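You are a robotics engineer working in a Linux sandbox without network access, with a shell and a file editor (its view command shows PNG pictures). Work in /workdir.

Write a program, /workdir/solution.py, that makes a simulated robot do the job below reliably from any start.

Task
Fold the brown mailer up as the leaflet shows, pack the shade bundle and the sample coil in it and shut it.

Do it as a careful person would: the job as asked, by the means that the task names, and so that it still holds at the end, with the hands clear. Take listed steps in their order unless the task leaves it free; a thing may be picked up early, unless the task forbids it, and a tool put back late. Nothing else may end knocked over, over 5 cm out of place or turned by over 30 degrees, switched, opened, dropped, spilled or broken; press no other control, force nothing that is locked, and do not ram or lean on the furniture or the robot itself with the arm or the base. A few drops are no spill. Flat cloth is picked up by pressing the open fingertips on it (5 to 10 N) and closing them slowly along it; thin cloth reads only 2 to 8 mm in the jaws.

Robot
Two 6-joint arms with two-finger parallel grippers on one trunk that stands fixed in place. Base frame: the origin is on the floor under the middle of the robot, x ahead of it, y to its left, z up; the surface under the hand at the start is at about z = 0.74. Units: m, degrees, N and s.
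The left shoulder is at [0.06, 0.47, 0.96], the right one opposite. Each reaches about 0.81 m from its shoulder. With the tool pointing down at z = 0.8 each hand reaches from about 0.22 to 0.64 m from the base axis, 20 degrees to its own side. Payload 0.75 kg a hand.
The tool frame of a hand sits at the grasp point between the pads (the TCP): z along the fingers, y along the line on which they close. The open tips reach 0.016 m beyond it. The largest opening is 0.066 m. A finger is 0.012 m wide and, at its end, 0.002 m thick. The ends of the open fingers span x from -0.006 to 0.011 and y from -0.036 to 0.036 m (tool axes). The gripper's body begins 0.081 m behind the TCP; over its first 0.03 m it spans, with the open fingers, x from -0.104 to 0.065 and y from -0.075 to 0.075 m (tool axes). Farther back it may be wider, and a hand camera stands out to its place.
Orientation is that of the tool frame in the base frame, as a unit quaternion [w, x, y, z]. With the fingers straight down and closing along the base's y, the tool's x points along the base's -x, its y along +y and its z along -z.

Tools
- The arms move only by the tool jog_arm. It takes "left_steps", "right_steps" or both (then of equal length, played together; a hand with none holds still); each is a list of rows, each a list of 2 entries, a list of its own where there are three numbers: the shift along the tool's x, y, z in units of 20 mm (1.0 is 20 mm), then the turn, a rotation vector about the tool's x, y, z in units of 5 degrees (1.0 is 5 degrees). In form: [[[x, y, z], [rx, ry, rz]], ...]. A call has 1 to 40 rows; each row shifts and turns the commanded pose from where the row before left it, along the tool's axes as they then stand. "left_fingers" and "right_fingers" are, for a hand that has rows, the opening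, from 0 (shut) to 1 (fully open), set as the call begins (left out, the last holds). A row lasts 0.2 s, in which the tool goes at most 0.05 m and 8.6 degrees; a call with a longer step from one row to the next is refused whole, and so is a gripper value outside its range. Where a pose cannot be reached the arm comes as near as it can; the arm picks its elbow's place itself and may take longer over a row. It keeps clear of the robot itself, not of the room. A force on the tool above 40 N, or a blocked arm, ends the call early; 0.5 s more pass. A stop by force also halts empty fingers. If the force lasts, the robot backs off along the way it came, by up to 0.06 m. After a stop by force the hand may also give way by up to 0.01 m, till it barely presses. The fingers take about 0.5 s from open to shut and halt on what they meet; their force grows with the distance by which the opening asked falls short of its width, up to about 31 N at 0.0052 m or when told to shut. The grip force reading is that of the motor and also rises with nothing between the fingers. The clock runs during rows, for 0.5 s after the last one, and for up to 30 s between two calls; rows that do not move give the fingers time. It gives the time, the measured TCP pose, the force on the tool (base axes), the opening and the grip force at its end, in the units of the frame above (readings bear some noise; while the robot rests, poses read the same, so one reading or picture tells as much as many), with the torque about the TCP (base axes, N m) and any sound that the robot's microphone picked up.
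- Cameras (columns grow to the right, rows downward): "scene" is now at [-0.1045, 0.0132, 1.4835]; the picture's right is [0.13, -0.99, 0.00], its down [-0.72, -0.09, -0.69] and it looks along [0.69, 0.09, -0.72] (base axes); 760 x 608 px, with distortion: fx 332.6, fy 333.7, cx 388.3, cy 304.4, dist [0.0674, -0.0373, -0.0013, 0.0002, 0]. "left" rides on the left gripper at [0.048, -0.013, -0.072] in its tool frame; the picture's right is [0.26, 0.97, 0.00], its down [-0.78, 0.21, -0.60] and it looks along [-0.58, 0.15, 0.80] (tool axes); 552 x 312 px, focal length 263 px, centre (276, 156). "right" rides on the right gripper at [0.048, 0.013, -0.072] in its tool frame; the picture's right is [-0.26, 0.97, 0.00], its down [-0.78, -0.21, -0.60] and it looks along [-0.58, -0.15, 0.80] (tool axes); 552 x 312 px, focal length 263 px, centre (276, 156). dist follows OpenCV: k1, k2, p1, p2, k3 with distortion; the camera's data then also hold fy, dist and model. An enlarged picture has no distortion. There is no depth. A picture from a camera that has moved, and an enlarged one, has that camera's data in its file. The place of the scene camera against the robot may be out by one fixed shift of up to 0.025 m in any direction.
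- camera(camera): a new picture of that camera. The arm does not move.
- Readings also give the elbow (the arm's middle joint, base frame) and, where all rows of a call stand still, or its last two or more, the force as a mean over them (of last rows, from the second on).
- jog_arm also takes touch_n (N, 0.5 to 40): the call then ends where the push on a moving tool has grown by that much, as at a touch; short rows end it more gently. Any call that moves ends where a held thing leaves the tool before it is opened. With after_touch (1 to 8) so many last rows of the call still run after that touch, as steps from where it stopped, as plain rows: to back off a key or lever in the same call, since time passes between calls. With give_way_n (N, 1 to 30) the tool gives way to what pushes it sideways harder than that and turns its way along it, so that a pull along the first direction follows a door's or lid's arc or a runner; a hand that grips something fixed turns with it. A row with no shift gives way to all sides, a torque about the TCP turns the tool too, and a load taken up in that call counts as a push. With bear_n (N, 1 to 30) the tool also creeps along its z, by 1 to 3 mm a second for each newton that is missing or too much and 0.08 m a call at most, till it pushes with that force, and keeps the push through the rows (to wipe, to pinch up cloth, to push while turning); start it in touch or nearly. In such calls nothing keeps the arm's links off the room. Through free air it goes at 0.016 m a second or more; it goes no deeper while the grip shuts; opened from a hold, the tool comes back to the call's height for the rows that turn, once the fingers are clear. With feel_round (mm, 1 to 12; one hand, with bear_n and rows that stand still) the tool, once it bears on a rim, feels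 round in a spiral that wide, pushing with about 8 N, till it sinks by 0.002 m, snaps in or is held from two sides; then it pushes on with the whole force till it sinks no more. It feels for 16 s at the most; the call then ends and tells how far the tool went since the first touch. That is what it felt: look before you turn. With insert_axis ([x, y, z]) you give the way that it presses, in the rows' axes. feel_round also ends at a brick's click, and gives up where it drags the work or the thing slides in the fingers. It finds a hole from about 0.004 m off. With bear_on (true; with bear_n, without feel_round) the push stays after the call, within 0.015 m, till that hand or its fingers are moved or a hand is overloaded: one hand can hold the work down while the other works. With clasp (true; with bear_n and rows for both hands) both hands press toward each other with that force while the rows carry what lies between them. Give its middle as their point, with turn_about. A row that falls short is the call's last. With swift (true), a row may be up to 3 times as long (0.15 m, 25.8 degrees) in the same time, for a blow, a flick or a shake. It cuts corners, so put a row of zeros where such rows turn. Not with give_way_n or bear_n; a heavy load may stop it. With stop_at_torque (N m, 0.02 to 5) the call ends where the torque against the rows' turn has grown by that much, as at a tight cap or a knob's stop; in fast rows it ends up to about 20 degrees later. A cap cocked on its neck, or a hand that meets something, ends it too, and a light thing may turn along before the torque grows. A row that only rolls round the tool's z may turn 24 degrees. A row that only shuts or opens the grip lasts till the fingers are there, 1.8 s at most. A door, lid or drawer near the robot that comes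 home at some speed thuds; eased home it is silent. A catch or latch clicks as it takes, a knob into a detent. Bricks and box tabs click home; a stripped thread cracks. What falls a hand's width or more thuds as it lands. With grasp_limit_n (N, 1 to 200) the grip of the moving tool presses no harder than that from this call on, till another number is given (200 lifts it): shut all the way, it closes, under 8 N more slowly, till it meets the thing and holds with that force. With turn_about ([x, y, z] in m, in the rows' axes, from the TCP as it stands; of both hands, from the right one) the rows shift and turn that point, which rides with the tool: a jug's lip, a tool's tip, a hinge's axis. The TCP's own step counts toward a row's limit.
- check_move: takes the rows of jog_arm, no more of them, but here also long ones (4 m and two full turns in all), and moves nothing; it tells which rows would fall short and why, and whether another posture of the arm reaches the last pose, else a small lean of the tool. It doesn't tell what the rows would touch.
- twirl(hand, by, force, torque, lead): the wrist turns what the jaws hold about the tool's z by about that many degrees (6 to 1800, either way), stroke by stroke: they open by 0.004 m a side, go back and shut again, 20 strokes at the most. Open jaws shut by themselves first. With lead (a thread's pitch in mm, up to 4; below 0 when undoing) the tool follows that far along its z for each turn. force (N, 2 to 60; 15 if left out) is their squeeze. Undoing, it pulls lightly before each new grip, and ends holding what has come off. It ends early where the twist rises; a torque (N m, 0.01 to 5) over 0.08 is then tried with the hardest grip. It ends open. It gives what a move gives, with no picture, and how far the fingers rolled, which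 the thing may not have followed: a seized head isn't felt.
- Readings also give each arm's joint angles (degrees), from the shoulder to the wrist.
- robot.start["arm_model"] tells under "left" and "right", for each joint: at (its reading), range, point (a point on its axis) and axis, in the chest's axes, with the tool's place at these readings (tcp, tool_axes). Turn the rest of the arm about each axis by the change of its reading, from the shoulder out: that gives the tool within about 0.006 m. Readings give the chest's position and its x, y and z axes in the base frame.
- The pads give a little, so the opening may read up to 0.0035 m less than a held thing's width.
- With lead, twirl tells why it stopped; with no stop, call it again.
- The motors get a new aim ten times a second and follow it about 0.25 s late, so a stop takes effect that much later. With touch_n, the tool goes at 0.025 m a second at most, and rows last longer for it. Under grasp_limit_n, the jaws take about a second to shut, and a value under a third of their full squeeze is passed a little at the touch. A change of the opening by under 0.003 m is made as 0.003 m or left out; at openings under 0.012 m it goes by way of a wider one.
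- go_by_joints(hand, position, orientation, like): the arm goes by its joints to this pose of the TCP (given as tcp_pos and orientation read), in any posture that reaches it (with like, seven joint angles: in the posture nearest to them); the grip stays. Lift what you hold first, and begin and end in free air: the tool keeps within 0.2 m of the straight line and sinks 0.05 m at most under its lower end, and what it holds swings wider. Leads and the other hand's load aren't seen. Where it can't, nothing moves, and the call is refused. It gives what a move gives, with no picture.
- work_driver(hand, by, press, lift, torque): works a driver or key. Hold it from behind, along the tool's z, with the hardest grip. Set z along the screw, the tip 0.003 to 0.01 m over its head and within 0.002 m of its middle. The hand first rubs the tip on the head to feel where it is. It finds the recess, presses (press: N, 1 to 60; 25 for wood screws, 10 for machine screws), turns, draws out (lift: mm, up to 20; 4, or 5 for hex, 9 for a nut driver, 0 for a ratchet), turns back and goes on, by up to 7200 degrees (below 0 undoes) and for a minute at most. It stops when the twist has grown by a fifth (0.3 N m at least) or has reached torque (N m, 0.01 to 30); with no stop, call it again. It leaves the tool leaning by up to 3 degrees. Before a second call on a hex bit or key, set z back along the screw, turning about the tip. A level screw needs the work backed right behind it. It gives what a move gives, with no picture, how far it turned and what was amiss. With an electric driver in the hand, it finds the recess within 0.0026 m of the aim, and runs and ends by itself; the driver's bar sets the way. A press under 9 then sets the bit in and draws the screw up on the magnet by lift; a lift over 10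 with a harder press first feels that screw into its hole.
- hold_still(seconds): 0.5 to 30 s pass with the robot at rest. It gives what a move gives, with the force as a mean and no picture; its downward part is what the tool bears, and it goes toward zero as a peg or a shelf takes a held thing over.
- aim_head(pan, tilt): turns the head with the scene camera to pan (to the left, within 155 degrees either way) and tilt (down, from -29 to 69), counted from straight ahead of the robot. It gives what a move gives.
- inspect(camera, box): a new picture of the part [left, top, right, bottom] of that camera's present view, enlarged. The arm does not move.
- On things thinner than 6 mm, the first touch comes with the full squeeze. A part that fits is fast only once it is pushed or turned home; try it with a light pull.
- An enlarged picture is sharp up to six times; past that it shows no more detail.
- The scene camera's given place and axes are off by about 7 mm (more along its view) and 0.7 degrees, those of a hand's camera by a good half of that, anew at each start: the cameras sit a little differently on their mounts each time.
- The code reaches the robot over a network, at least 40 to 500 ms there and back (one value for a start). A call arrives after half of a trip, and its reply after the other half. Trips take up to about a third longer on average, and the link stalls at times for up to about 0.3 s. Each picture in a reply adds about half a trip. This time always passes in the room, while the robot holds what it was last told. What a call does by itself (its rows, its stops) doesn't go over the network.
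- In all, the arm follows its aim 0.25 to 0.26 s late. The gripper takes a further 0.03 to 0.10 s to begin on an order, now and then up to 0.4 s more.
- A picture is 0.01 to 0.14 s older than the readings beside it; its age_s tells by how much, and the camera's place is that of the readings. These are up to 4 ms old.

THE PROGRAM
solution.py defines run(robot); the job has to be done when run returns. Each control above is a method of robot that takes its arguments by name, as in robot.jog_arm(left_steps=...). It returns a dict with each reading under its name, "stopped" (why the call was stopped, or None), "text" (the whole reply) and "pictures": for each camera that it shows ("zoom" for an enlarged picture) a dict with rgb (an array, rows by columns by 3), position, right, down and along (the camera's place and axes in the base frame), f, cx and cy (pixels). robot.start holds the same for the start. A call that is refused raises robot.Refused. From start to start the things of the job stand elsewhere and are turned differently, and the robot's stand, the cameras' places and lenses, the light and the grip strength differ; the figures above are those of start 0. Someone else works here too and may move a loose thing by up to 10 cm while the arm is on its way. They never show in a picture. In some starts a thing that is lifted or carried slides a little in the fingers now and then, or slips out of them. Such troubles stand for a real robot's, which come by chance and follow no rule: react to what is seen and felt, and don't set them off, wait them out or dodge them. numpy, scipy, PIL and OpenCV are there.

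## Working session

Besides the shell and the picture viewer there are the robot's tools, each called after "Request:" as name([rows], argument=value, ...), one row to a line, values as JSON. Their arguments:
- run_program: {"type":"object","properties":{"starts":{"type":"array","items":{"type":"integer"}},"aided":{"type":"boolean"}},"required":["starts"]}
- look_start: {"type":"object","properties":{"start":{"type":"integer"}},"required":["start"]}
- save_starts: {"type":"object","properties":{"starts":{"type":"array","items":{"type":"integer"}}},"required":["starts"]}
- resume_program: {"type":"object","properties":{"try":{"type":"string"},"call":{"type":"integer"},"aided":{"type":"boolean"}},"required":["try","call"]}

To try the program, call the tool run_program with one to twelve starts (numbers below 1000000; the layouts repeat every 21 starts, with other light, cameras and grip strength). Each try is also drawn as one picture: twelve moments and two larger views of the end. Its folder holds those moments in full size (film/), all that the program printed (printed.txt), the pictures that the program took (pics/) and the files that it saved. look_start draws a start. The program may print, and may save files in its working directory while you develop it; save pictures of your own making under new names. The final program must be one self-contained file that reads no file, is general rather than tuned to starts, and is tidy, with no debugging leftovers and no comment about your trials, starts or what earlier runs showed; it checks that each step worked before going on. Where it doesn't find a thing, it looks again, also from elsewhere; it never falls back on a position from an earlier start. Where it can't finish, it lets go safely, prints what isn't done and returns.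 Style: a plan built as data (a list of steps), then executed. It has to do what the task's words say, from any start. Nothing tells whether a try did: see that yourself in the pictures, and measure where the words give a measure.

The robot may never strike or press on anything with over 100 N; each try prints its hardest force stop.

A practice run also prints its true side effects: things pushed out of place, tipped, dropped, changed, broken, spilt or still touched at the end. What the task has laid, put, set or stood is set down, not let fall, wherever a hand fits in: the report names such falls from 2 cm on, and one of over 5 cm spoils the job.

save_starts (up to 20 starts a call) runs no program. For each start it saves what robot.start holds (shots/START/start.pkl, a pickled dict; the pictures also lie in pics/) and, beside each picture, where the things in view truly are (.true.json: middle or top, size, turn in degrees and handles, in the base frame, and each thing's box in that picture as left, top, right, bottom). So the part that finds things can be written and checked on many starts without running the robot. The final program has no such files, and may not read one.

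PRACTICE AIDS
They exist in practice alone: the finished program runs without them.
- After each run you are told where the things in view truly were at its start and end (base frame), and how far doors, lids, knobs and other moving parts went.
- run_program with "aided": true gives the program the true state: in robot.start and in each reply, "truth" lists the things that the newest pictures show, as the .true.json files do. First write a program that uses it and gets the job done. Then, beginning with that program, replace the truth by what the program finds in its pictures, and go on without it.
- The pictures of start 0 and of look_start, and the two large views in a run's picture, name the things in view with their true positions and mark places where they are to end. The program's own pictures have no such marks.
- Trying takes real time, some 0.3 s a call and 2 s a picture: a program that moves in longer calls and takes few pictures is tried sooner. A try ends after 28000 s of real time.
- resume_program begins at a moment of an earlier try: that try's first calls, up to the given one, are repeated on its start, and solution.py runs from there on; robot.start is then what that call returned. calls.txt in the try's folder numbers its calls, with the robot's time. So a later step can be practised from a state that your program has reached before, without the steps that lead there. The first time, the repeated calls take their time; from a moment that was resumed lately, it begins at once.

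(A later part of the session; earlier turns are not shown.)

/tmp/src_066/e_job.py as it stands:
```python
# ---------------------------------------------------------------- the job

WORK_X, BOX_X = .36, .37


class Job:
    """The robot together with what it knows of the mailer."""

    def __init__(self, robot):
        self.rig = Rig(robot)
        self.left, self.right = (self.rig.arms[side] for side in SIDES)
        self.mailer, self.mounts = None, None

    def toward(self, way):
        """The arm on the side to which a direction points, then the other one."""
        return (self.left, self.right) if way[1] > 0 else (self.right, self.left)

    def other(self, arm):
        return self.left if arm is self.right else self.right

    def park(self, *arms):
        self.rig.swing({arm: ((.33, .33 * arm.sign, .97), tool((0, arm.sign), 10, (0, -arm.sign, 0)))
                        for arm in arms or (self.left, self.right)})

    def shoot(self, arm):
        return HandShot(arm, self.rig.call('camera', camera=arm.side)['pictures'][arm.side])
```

```bash
cd /workdir && wc -l src/*.py dev/*.py && cat src/a_base.py src/b_arm.py
```

```text
    55 src/a_base.py
   231 src/b_arm.py
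    99 src/c_model.py
   174 src/d_see.py
    45 src/e_job.py
   536 src/f_steps.py
    80 src/g_plan.py
    88 dev/arm.py
    38 dev/base.py
    41 dev/dbg.py
    91 dev/dbg2.py
    25 dev/e1.py
    15 dev/e2.py
    40 dev/e3.py
     9 dev/e4.py
    28 dev/e5.py
     8 dev/e6.py
    18 dev/e7.py
    15 dev/e8.py
    50 dev/fake.py
    28 dev/fitb.py
    26 dev/fitc.py
    16 dev/fitk.py
    62 dev/fuzz.py
    17 dev/hand.py
    12 dev/k1.py
     9 dev/lib.py
     8 dev/mk.py
    59 dev/model.py
     8 dev/mont.py
     6 dev/reach.py
    18 dev/rect.py
    15 dev/rect2.py
    58 dev/see.py
    10 dev/sum.py
    46 dev/t1.py
    15 dev/t2.py
    42 dev/t3.py
    12 dev/t4.py
    34 dev/t5.py
    20 dev/t6.py
    12 dev/t7.py
    11 dev/t8.py
    12 dev/t9.py
    23 dev/x.py
  2265 total
"""Folds the brown mailer as its leaflet shows, packs the shade bundle and the sample coil, and shuts it."""
import re
from collections import Counter, namedtuple
from functools import partial

import cv2
import numpy as np
from scipy.optimize import least_squares
from scipy.spatial.transform import Rotation

TABLE = .74
UP = np.array([0, 0, 1.])
SIDES = ('left', 'right')


class Trouble(Exception):
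    """A step did not go as planned."""


def unit(v):
    return np.asarray(v, float) / np.linalg.norm(v)


def turn(v):
    return Rotation.from_rotvec(v).as_matrix()


def rotvec(R):
    return Rotation.from_matrix(R).as_rotvec()


def sin(degrees):
    return np.sin(np.radians(degrees))


def cos(degrees):
    return np.cos(np.radians(degrees))


def wrap(degrees, period=360):
    return (degrees + period / 2) % period - period / 2


def tool(lean, tilt, face):
    """Tool axes for a hand that leans by tilt degrees toward the level direction lean, its camera side toward face."""
    return pointing(-UP * cos(tilt) - unit([*lean[:2], 0]) * sin(tilt), face)


def pointing(way, face):
    """Tool axes for fingers that point along way, the hand's camera side toward face."""
    z = unit(way)
    y = unit(np.cross(z, face))
    return np.column_stack([np.cross(y, z), y, z])


# ---------------------------------------------------------------- arms

TIP = np.array([.003, 0, .0165])
JOINTS = [0, 1, 3, 4, 5, 6]
SAG = np.radians([0, 1.138, 1.081, 4.2, 2.7, 0])
FRICTION = np.radians([.247, .673, .40, .14, .1, .32])
STIFFNESS = np.array([80, 350, 270, 80, 80, 14.])


class Chain:
    """Kinematics of one arm, from the robot's arm model."""

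    def __init__(self, start, side):
        model = start['arm_model'][side]
        chest, origin = np.array(start['chest axes']).T, np.array(start['chest position'])
        self.zero, self.limits = np.radians(model['at'])[JOINTS], np.radians(model['range'])[JOINTS]
        self.points = np.array(model['point'])[JOINTS] @ chest.T + origin
        self.axes = np.array([unit(chest @ model['axis'][j]) for j in JOINTS])
        self.tcp = chest @ model['tcp'] + origin
        self.tool = turn(rotvec(chest @ np.array(model['tool_axes']).T))

    def forward(self, q):
        """TCP, tool axes, and the joints' points and axes."""
        R, t, points, axes = np.eye(3), np.zeros(3), [], []
        for point, axis, step in zip(self.points, self.axes, turn(self.axes * (q - self.zero)[:, None])):
            points.append(R @ point + t)
            axes.append(R @ axis)
            R, t = R @ step, t + R @ (point - step @ point)
        return R @ self.tcp + t, R @ self.tool, np.array(points), np.array(axes)

    def inverse(self, p, R, q):
        """Joint angles near q for a TCP pose, or None."""
        for _ in range(60):
            p1, R1, points, axes = self.forward(q)
            error = np.r_[p - p1, .2 * rotvec(R @ R1.T)]
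            if np.linalg.norm(error) < 1e-4:
                return q
            J = np.r_[np.cross(axes, p1 - points).T, .2 * axes.T]
            step = np.linalg.solve(J.T @ J + 2e-5 * np.eye(6), J.T @ error)
            q = np.clip(q + step * min(1, .4 / np.abs(step).max()), *self.limits.T)
        return None

    def posture(self, p, R):
        """Joint angles for a TCP pose with the elbow up and the wrist bent down, or None."""
        for forearm, roll in ((0, 0), (0, 130), (0, -130), (100, 0), (100, -130), (-100, 130), (-100, 0)):
            q = self.inverse(p, R, np.radians([40, 25, 80, forearm, 60, roll]))
            if q is not None and q[4] > 0:
                return q
        return None

    def weight(self, q):
        p, R, points, axes = self.forward(q)
        torque = np.zeros(6)
        for centre, mass, n in ((points[2], .8, 2), (points[4], .6, 3), (p - R[:, 2] * .1, 1.2, 6)):
            torque[:n] -= mass * np.cross(axes[:n], centre - points[:n])[:, 2]
        return torque


class Arm:
    """Turns wanted fingertip poses and forces into rows, allowing for joint offsets, sag, friction and give."""

    def __init__(self, start, side):
        self.side, self.chain = side, Chain(start, side)
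        self.sign = 1 if side == 'left' else -1
        self.bias, self.point, self.opening = np.zeros(6), TIP, 1.
        self.read(start)
        self.rest(self.chain.forward(self.q - SAG * self.chain.weight(self.q))[:2])

    def read(self, reply):
        w, x, y, z = reply[self.side + '_orientation']
        self.reading = np.array(reply[self.side + '_tcp_pos']), Rotation.from_quat([x, y, z, w]).as_matrix()
        self.q = np.radians(reply[self.side + '_joint angles'])[JOINTS]
        self.force, self.gap = np.array(reply[self.side + '_ft_force']), reply[self.side + '_finger_gap']

    def rest(self, command):
        """Takes up planning from where the arm is, with the given pose as its standing command."""
        self.command, self.planned = command, self.q + self.bias
        self.push, self.give, self.drift = np.zeros(3), np.zeros(6), np.zeros(6)

    def corrected(self, reading, q, bias):
        """True TCP pose for a read one, given the joints' offsets."""
        p0, R0 = self.chain.forward(q)[:2]
        p1, R1 = self.chain.forward(q + bias)[:2]
        return reading[0] + p1 - p0, R1 @ R0.T @ reading[1]

    @property
    def tip(self):
        p, R = self.corrected(self.reading, self.q, self.bias)
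        return p + R @ self.point

    @property
    def aim(self):
        p, R = self.chain.forward(self.planned)[:2]
        return p + R @ self.point, R

    def finger(self, R, toward, gap):
        """Makes the fingertip that lies toward a direction the working point."""
        self.point = TIP + [0, np.sign(R[:, 1] @ toward) * gap / 2, 0]

    def row(self, q, push):
        """The pose to command for the arm to stand at q and exert push."""
        p, R, points, axes = self.chain.forward(q)
        give = np.cross(axes, p + R @ self.point - points) @ push / STIFFNESS
        self.drift = np.clip(self.drift + (q + give - self.planned - self.give) / np.radians(.1), -1, 1)
        self.planned, self.push, self.give = q, push, give
        weight = self.chain.weight(q)
        friction = FRICTION * [1, max(.4, abs(weight[1] - give[1] * STIFFNESS[1] / 12)), 1, 1, 1, 1]
        return self.chain.forward(q - self.bias - SAG * weight + friction * self.drift + give)[:2]

    def steps(self, poses):
        """Rows of jog_arm that lead the command through poses."""
        rows = []
        for p, R in poses:
            (p0, R0), self.command = self.command, (p, R)
            rows.append([(R0.T @ (p - p0) / .02).tolist(), (np.degrees(rotvec(R0.T @ R)) / 5).tolist()])
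        return rows

    def length(self, p, R, push, step):
        """Rows that a straight move takes."""
        p0, R0 = self.aim
        return max(np.linalg.norm(p - p0) / step, np.linalg.norm(rotvec(R0.T @ R)) / np.radians(5),
                   np.linalg.norm(push - self.push) / 4)

    def line(self, p, R, push, count):
        (p0, R0), push0, rows = self.aim, self.push, []
        for k in np.arange(1, count + 1) / count:
            Rk = R0 @ turn(rotvec(R0.T @ R) * k)
            q = self.chain.inverse(p0 + (p - p0) * k - Rk @ self.point, Rk, self.planned)
            if q is None or np.abs(q - self.planned).max() > .4:
                raise Trouble(f'the {self.side} arm cannot follow its path')
            rows.append(self.row(q, push0 + (push - push0) * k))
        return rows

    def swing(self, p, R):
        """Rows that bring the hand to a pose by its joints, never lower than the ends of the move."""
        goal, start = self.chain.posture(p - R @ self.point, R), self.planned
        if goal is None:
            raise Trouble(f'the {self.side} arm cannot reach its place')
        floor, poses = min(p[2], self.aim[0][2]), []
        for k in np.linspace(0, 1, 81)[1:]:
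            q = start + (goal - start) * k
            pk, Rk = self.chain.forward(q)[:2]
            lifted = self.chain.inverse(pk + UP * max(0, floor - (pk + Rk @ self.point)[2]), Rk, q)
            poses.append(q if lifted is None else lifted)
        rows = []
        for q, after in zip(poses, poses[1:] + [None]):
            (p0, R0), (p1, R1) = self.chain.forward(self.planned)[:2], self.chain.forward(q if after is None else after)[:2]
            if after is None or np.linalg.norm(p1 - p0) > .03 or np.linalg.norm(rotvec(R0.T @ R1)) > np.radians(7):
                rows.append(self.row(q, np.zeros(3)))
        return rows


class Rig:
    """Both arms. A waypoint is (fingertip place, tool axes) or (fingertip place, tool axes, force to exert)."""

    def __init__(self, robot):
        self.robot, self.heard, self.carrying = robot, '', False
        self.arms = {side: Arm(robot.start, side) for side in SIDES}

    def call(self, name, **arguments):
        try:
            reply = getattr(self.robot, name)(**arguments)
        except self.robot.Refused as refusal:
            raise Trouble(f'{name} was refused: {refusal}')
        if 'left_tcp_pos' in reply:
            for arm in self.arms.values():
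                arm.read(reply)
        self.heard += reply['text']
        return reply

    def play(self, poses, grip, pause=0, **options):
        """Commands the poses row by row. A brushed flap that leaves the fingers ends a call, but not the move."""
        count, done, moving = max(len(own) for own in poses.values()) + pause, 0, list(poses)
        poses = {arm: (poses.get(arm) or [arm.command]) for arm in self.arms.values()}
        while done < count:
            arguments = {}
            for arm in moving:
                arguments[arm.side + '_steps'] = arm.steps((poses[arm] + poses[arm][-1:] * count)[done:min(done + 40, count)])
                if arm in grip:
                    arm.opening = arguments[arm.side + '_fingers'] = float(grip[arm])
            stopped = self.call('jog_arm', **arguments, **options)['stopped']
            if not stopped:
                done += 40
            elif 'left the tool' in stopped and not self.carrying:
                row = re.search(r'row (\d+)', stopped)
                done = min(done + int(row.group(1)), count - 1) if row else count - 1
                for arm, own in poses.items():
                    arm.command = own[min(max(done - 1, 0), len(own) - 1)]
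                    self.anchor(arm)
            else:
                for arm in poses:
                    arm.rest(arm.reading)
                raise Trouble(f'a move was stopped: {stopped}')

    def plan(self, make, grip, pause=0):
        """Plays the rows that make() gives; if they cannot be made, the arms' plans stay as they were."""
        before = [(arm, dict(vars(arm))) for arm in self.arms.values()]
        try:
            rows = make()
        except Trouble:
            for arm, state in before:
                vars(arm).update(state)
            raise
        self.play(rows, grip or {}, pause)

    def move(self, ways, step=.02, grip=None, pause=0):
        """Leads one arm or both, in time with each other, along straight lines through their waypoints."""
        def make():
            rows = {arm: [] for arm in ways}
            for points in zip(*ways.values()):
                points = [(np.asarray(w[0], float), w[1], np.asarray(w[2] if len(w) > 2 else (0, 0, 0), float)) for w in points]
                count = int(max(arm.length(*w, step) for arm, w in zip(ways, points))) + 1
                for arm, w in zip(ways, points):
                    rows[arm] += arm.line(*w, count)
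            return rows
        self.plan(make, grip, pause)

    def swing(self, poses, grip=None):
        self.plan(lambda: {arm: arm.swing(np.asarray(p, float), R) for arm, (p, R) in poses.items()}, grip)

    def anchor(self, arm):
        """Sends the planned command as an absolute pose, so that later rows start from a known one."""
        p, R = arm.command
        x, y, z, w = Rotation.from_matrix(R).as_quat().tolist()
        self.call('go_by_joints', hand=arm.side, position=p.tolist(), orientation=[w, x, y, z],
                  like=np.degrees(np.insert(arm.q, 2, 0)).tolist())

    def grip(self, openings, limit=200):
        self.play({arm: [] for arm in openings}, openings, 4 if limit == 200 else 8, grasp_limit_n=limit)
```

```bash
cd /workdir && cat src/c_model.py src/d_see.py src/e_job.py
```

```text
# ---------------------------------------------------------------- the mailer

CARD = .0028


def mirrored(half):
    return half + [(-x, y) for x, y in half[::-1]]


def panel_table():
    """Panels of the flat blank in mm: name -> (parent, point on the crease, outward direction, outline)."""
    ear = [(90, 54), (133, 54.3), (137, 58.5), (137, 91.5), (112.5, 106.3), (90, 107.5)]
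    wing = [(82.2, 112.5), (88, 113.5), (97, 116.5), (106, 122), (116, 131), (124, 141.5), (131.7, 154), (131.7, 185.5), (82.2, 203)]
    panels = {
        'base': (None, None, None, mirrored([(93.3, -51.5), (93.3, 51.5)])),
        'front': ('base', (0, -51.5), (0, -1), mirrored([(4, -99), (9, -103), (10.5, -108.7), (90, -108.7), (90, -51.5)])),
        'back': ('base', (0, 51.5), (0, 1), mirrored([(90, 51.5), (90, 110.3)])),
        'lid': ('back', (0, 110.3), (0, 1), mirrored([(82.2, 110.3), (82.2, 210)])),
        'tuck': ('lid', (0, 210), (0, 1), mirrored([(77.5, 210), (77.5, 243), (75, 253), (70, 259), (63, 262.5), (57, 263.5)]))}
    for s, side in ((-1, 'left'), (1, 'right')):
        for name, parent, x, outline in (
                ('front ear', 'front', 90, [(x, -y) for x, y in ear]),
                ('back ear', 'back', 90, ear),
                ('wing', 'lid', 82.2, wing),
                ('outer', 'base', 93.3, [(93.3, -52.3), (152.3, -52.3), (152.3, 52.3), (93.3, 52.3)]),
                ('top', side + ' outer', 152.3, [(152.3, -48.5), (159.1, -48.5), (159.1, 48.5), (152.3, 48.5)]),
                ('inner', side + ' top', 159.1, [(159.1, -48.5), (215.6, -45.7), (215.6, 45.7), (159.1, 48.5)])):
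            panels[side + ' ' + name] = (parent, (s * x, 0), (s, 0), [(s * x, y) for x, y in outline])
    return panels


PANELS = panel_table()


class Mailer:
    """Place (x, y, yaw in degrees) and crease angles of the mailer."""

    def __init__(self, x, y, yaw, angles=()):
        self.state = {'x': x, 'y': y, 'yaw': yaw, **{name: 0. for name in PANELS if name != 'base'}, **dict(angles)}

    def changed(self, changes):
        return Mailer(0, 0, 0, {**self.state, **changes})

    def __getitem__(self, name):
        return self.state[name]

    @property
    def axes(self):
        return turn(UP * np.radians(self.state['yaw']))

    def at(self, x, y, z=0):
        """Base-frame point for mailer coordinates in mm, z counted from the table."""
        return np.array([self.state['x'], self.state['y'], TABLE]) + self.axes @ np.array([x, y, z]) / 1e3

    def way(self, x, y, z=0):
        """Base-frame vector for one in the mailer's axes."""
        return self.axes @ np.array([x, y, z], float)

    def frames(self):
        """Rotation and shift that carry each panel's flat coordinates (m, from the card's middle) to the base frame."""
        out = {'base': (self.axes, self.at(0, 0) + UP * CARD / 2)}
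        for name, (parent, point, way, _) in PANELS.items():
            if parent:
                R, t = out[parent]
                fold = turn(np.array([way[1], -way[0], 0]) * np.radians(self.state[name]))
                point = np.array([*point, 0]) / 1e3
                out[name] = (R @ fold, t + R @ (point - fold @ point))
        return out

    def on(self, panel, x, y, z=0):
        """Base-frame point for flat coordinates in mm that ride with a panel; z counts from its middle, inward."""
        R, t = self.frames()[panel]
        return t + R @ np.array([x, y, z]) / 1e3

    def along(self, panel, x, y, z=0):
        """Base-frame vector for one in a panel's own axes."""
        return self.frames()[panel][0] @ np.array([x, y, z], float)


class Crease:
    """A crease on the table: a point of it, and the level direction in which its panel lies when flat."""

    def __init__(self, point, out):
        self.point, self.out = point, out

    def turned(self, angle):
        return turn(np.cross(self.out, UP) * np.radians(angle))

    def way(self, angle, along, across):
        """Vector with parts along the panel and across it, inward, when the panel stands at angle."""
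        return self.turned(angle) @ (self.out * along + UP * across)

    def at(self, angle, along, across=0):
        return self.point + self.way(angle, along, across) / 1e3

    def angle(self, point):
        return np.degrees(np.arctan2((point - self.point) @ UP, (point - self.point) @ self.out))


# ---------------------------------------------------------------- seeing


def project(camera, points):
    d = points - camera['position']
    z = np.maximum(d @ camera['along'], .01)
    x, y = d @ camera['right'] / z, d @ camera['down'] / z
    if 'dist' in camera:
        k1, k2, p1, p2, k3 = camera['dist']
        r = np.minimum(x * x + y * y, 2.5)
        s = 1 + r * (k1 + r * (k2 + r * k3))
        x, y = x * s + 2 * p1 * x * y + p2 * (r + 2 * x * x), y * s + p1 * (r + 2 * y * y) + 2 * p2 * x * y
    return np.stack([camera['cx'] + camera['f'] * x, camera['cy'] + camera.get('fy', camera['f']) * y], -1)


def moved(camera, position, R):
    """The camera at another place, turned by R."""
    return {**camera, 'position': position, **{k: R @ camera[k] for k in ('right', 'down', 'along')}}


def sample(image, uv):
    uv = uv.astype(np.float32)
    return cv2.remap(image, uv[..., 0], uv[..., 1], cv2.INTER_LINEAR)


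def find_edges(inside, clear, points, normals, reach):
    """Strength and place of the steepest fall of the image inside along each normal, within reach pixels."""
    k = np.arange(-reach - 3, reach + 4)
    uv = points[:, None] + normals[:, None] * k[None, :, None]
    v, ok = sample(inside, uv), sample(clear, uv) > .99
    fall = (v[:, :-6] + v[:, 1:-5] + v[:, 2:-4] - v[:, 4:-2] - v[:, 5:-1] - v[:, 6:]) / 3 * (ok[:, :-6] & ok[:, 6:])
    rows, best = np.arange(len(points)), np.argmax(fall * (1 - .4 * np.abs(k[3:-3]) / reach), 1)
    middle = np.clip(best, 1, 2 * reach - 1)
    a, b, c = (fall[rows, middle + j] for j in (-1, 0, 1))
    offset = middle - reach + np.clip((c - a) / (2 * (2 * b - a - c) + 1e-6), -1, 1)
    return fall[rows, best], points + normals * offset[:, None]


class Picture:
    """A picture with its camera, how warm its colours are, and where the robot's dark parts do not hide the view."""

    def __init__(self, camera):
        self.camera = camera
        self.rgb = cv2.GaussianBlur(camera['rgb'].astype(np.float32), (0, 0), .8) + 3
        self.warm = np.log(self.rgb[..., 0] / self.rgb[..., 2])
        light = self.rgb.max(2)
        self.light = light / np.percentile(light, 75)
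        dark = (self.light < .58) & (self.warm < np.percentile(self.warm[self.light > .7], 10) + .35)
        dark = cv2.morphologyEx(dark.astype(np.uint8), cv2.MORPH_OPEN, np.ones((7, 7)))
        self.clear = 1 - cv2.dilate(dark, np.ones((5, 5))).astype(np.float32)


def rim_points(spacing):
    """For each panel its corners, points along its rim, and steps of 1 mm outward from those."""
    rims = {}
    for name, (_, _, _, outline) in PANELS.items():
        corners = np.array(outline, float)
        sign = np.sign(np.sum(corners[:, 0] * np.roll(corners[:, 1], -1) - corners[:, 1] * np.roll(corners[:, 0], -1)))
        points, outward = [], []
        for a, b in zip(corners, np.roll(corners, -1, 0)):
            n = int(round(np.linalg.norm(b - a) / spacing))
            points += [a + (b - a) * (k + .5) / n for k in range(n)]
            outward += [sign * unit([b[1] - a[1], a[0] - b[0]])] * n
        rims[name] = [np.pad(np.array(v), ((0, 0), (0, 1))) / 1e3 for v in (corners, points, outward)]
    return rims


RIMS = rim_points(5)


def faces(mailer, eye):
    """Corners of each panel, all rim points, and points 1 mm outside those, on the faces that look toward eye."""
    corners, points, beyond = [], [], []
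    for name, (R, t) in mailer.frames().items():
        c, p, n = RIMS[name]
        t = t + R[:, 2] * CARD / 2 * np.sign((eye - t - R @ c[0]) @ R[:, 2])
        corners.append(c @ R.T + t)
        points.append(p @ R.T + t)
        beyond.append((p + n) @ R.T + t)
    return corners, np.vstack(points), np.vstack(beyond)


def silhouette(corners, camera):
    mask = np.zeros(camera['rgb'].shape[:2], np.uint8)
    for c in corners:
        cv2.fillPoly(mask, [np.round(np.clip(project(camera, c), -3e3, 3e3) * 8).astype(np.int32)], 1, shift=3)
    return mask


def match_outline(mailer, picture, camera, reach):
    """Which rim points of the mailer have an edge from card to table near them, where it is, and its normal."""
    corners, points, beyond = faces(mailer, camera['position'])
    uv = project(camera, points)
    normals = project(camera, beyond) - uv
    normals /= np.linalg.norm(normals, axis=1)[:, None] + 1e-9
    outer = ~sample(silhouette(corners, camera), uv[:, None] + normals[:, None] * np.array([[2.5], [5]])).any(1)
    strength, found = find_edges(picture.warm, picture.clear, uv, normals, reach)
    good = outer & (strength > .2) & ((points - camera['position']) @ camera['along'] > .03)
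    return good, found[good], normals[good]


def finger_rim():
    """Points on the outline of the open fingertips in tool axes, steps along it, and its sense."""
    a, b, k = np.array([8.2, 33.2, 16.6]), np.array([-1.9, 33, 16.4]), np.linspace(.15, .85, 6)[:, None]
    ways = np.array([[-.19, -.47, 1], b - a, [-.36, .1, -1]])
    points = np.vstack([a - (1 - k) * 12 * ways[0], a + k * ways[1], b + k * 12 * ways[2]]) / 1e3
    steps = np.repeat([unit(w) / 1e3 for w in ways], 6, 0)
    return np.vstack([points * [1, -1, 1], points]), np.vstack([steps * [1, -1, 1], steps]), np.repeat([1, -1], 18)[:, None]


def finger_shift(picture, reading):
    """By how much the open fingertips seem shifted in a hand camera's picture, in tool axes."""
    points, steps, sense = finger_rim()
    dark, shift = np.clip((.75 - picture.light) / .4, 0, 1), np.zeros(3)

    def seen(change):
        return project(picture.camera, (points + change) @ reading[1].T + reading[0])
    for reach in (30, 20, 12, 8, 5, 3, 3):
        normals = (seen(shift + steps) - seen(shift))[:, ::-1] * [1, -1] * sense
        normals /= np.linalg.norm(normals, axis=1)[:, None]
        strength, found = find_edges(dark, np.ones_like(dark), seen(shift), normals, reach)
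        shift = least_squares(lambda s: np.r_[((seen(s) - found) * normals).sum(1)[strength > .3], s / .01],
                              shift, loss='cauchy', f_scale=reach / 3, x_scale=.001).x
    return shift


class HandShot:
    """A hand camera's picture with the arm's readings at that time."""

    def __init__(self, arm, camera):
        self.arm, self.picture, self.reading, self.q = arm, Picture(camera), arm.reading, arm.q

    def camera(self, bias, shift, tilt):
        """The camera's true place, given the joints' offsets and the shift and tilt of its mount."""
        (p0, R0), (p, R) = self.reading, self.arm.corrected(self.reading, self.q, bias)
        camera, change = self.picture.camera, R @ turn(tilt) @ R0.T
        return moved(camera, p + R @ TIP + change @ (camera['position'] - p0 - R0 @ (TIP + shift)), change)


def fit_hands(shots, blank, doubt):
    """Finds the flat blank's place and each arm's joint offsets and camera mount from the hands' pictures of it."""
    shift = {side: np.median([finger_shift(s.picture, s.reading) for s in shots if s.arm.side == side], 0) for side in SIDES}
    spread = np.r_[doubt, doubt, 150 * doubt, np.tile(np.radians([1, 1, 1.5, 2, 2, 3.5, .4, .4, .4]), 2)]

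    def unpack(x):
        own = dict(zip(SIDES, (x * spread)[3:].reshape(2, 9)))
        place = {k: blank[k] + d for k, d in zip(('x', 'y', 'yaw'), x * spread)}
        return blank.changed(place), {side: (own[side][:6], shift[side], own[side][6:]) for side in SIDES}

    def misses(x):
        mailer, hands = unpack(x)
        points = faces(mailer, UP * 2)[1]
        return np.concatenate([((project(s.camera(*hands[s.arm.side]), points[good]) - found) * normals).sum(1)
                               for s, (good, found, normals) in zip(shots, matches)])
    x = np.zeros(len(spread))
    for reach in (60, 45, 30, 20, 12, 8, 5, 4):
        mailer, hands = unpack(x)
        matches = [match_outline(mailer, s.picture, s.camera(*hands[s.arm.side]), reach) for s in shots]
        x = robust_fit(misses, x, reach / 4, reach)
    return *unpack(x), np.abs(misses(x))


def robust_fit(misses, x, scale, prior, rounds=2):
    """Gauss-Newton steps on misses(x) that heed misses far over scale little; prior draws x toward zero."""
    for _ in range(rounds):
        r = misses(x)
        J = np.column_stack([(misses(x + d) - r) / 1e-3 for d in np.eye(len(x)) * 1e-3])
        for _ in range(4):
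            weight = 1 / (1 + (r / scale) ** 2)
            step = -np.linalg.solve(J.T * weight @ J + prior ** 2 * np.eye(len(x)), J.T * weight @ r + prior ** 2 * x)
            x, r = x + step, r + J @ step
    return x


# ---------------------------------------------------------------- the job

GOODS = ('bundle', 'coil')
WORK_X, FACING = .36, Mailer(.365, 0, -90)


class Job:
    """The robot together with what it knows of the mailer and the goods."""

    def __init__(self, robot):
        self.rig = Rig(robot)
        self.left, self.right = (self.rig.arms[side] for side in SIDES)
        self.mailer = self.mounts = self.holder = None
        self.done, self.busy = set(), set()

    def toward(self, way):
        """The arm on the side to which a direction points, then the other one."""
        return (self.left, self.right) if way[1] > 0 else (self.right, self.left)

    def other(self, arm):
        return self.left if arm is self.right else self.right

    def expect(self, angles):
        self.mailer = self.mailer.changed(angles)

    def park(self, *arms, aside=.33):
        poses = {arm: ((.33, aside * arm.sign, .97), tool((0, arm.sign), 10, (0, -arm.sign, 0)))
                 for arm in arms or (self.left, self.right) if arm is not self.holder}
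        for arm in poses:
            arm.point = TIP
        poses = {arm: pose for arm, pose in poses.items() if np.linalg.norm(arm.aim[0] - pose[0]) > .01}
        if poses:
            self.rig.swing(poses)

    def shoot(self, arm):
        return HandShot(arm, self.rig.call('camera', camera=arm.side)['pictures'][arm.side])

    def zoom(self, middle, width):
        """An enlarged scene picture of a region that is width metres wide around a point."""
        u, v = project(self.scene, np.array(middle, float))
        half = self.scene['f'] * width / 2 / np.linalg.norm(middle - self.scene['position'])
        box = [int(k) for k in (u - half, v - .8 * half, u + half, v + .8 * half)]
        return self.rig.call('inspect', camera='scene', box=box)['pictures']['zoom']
```

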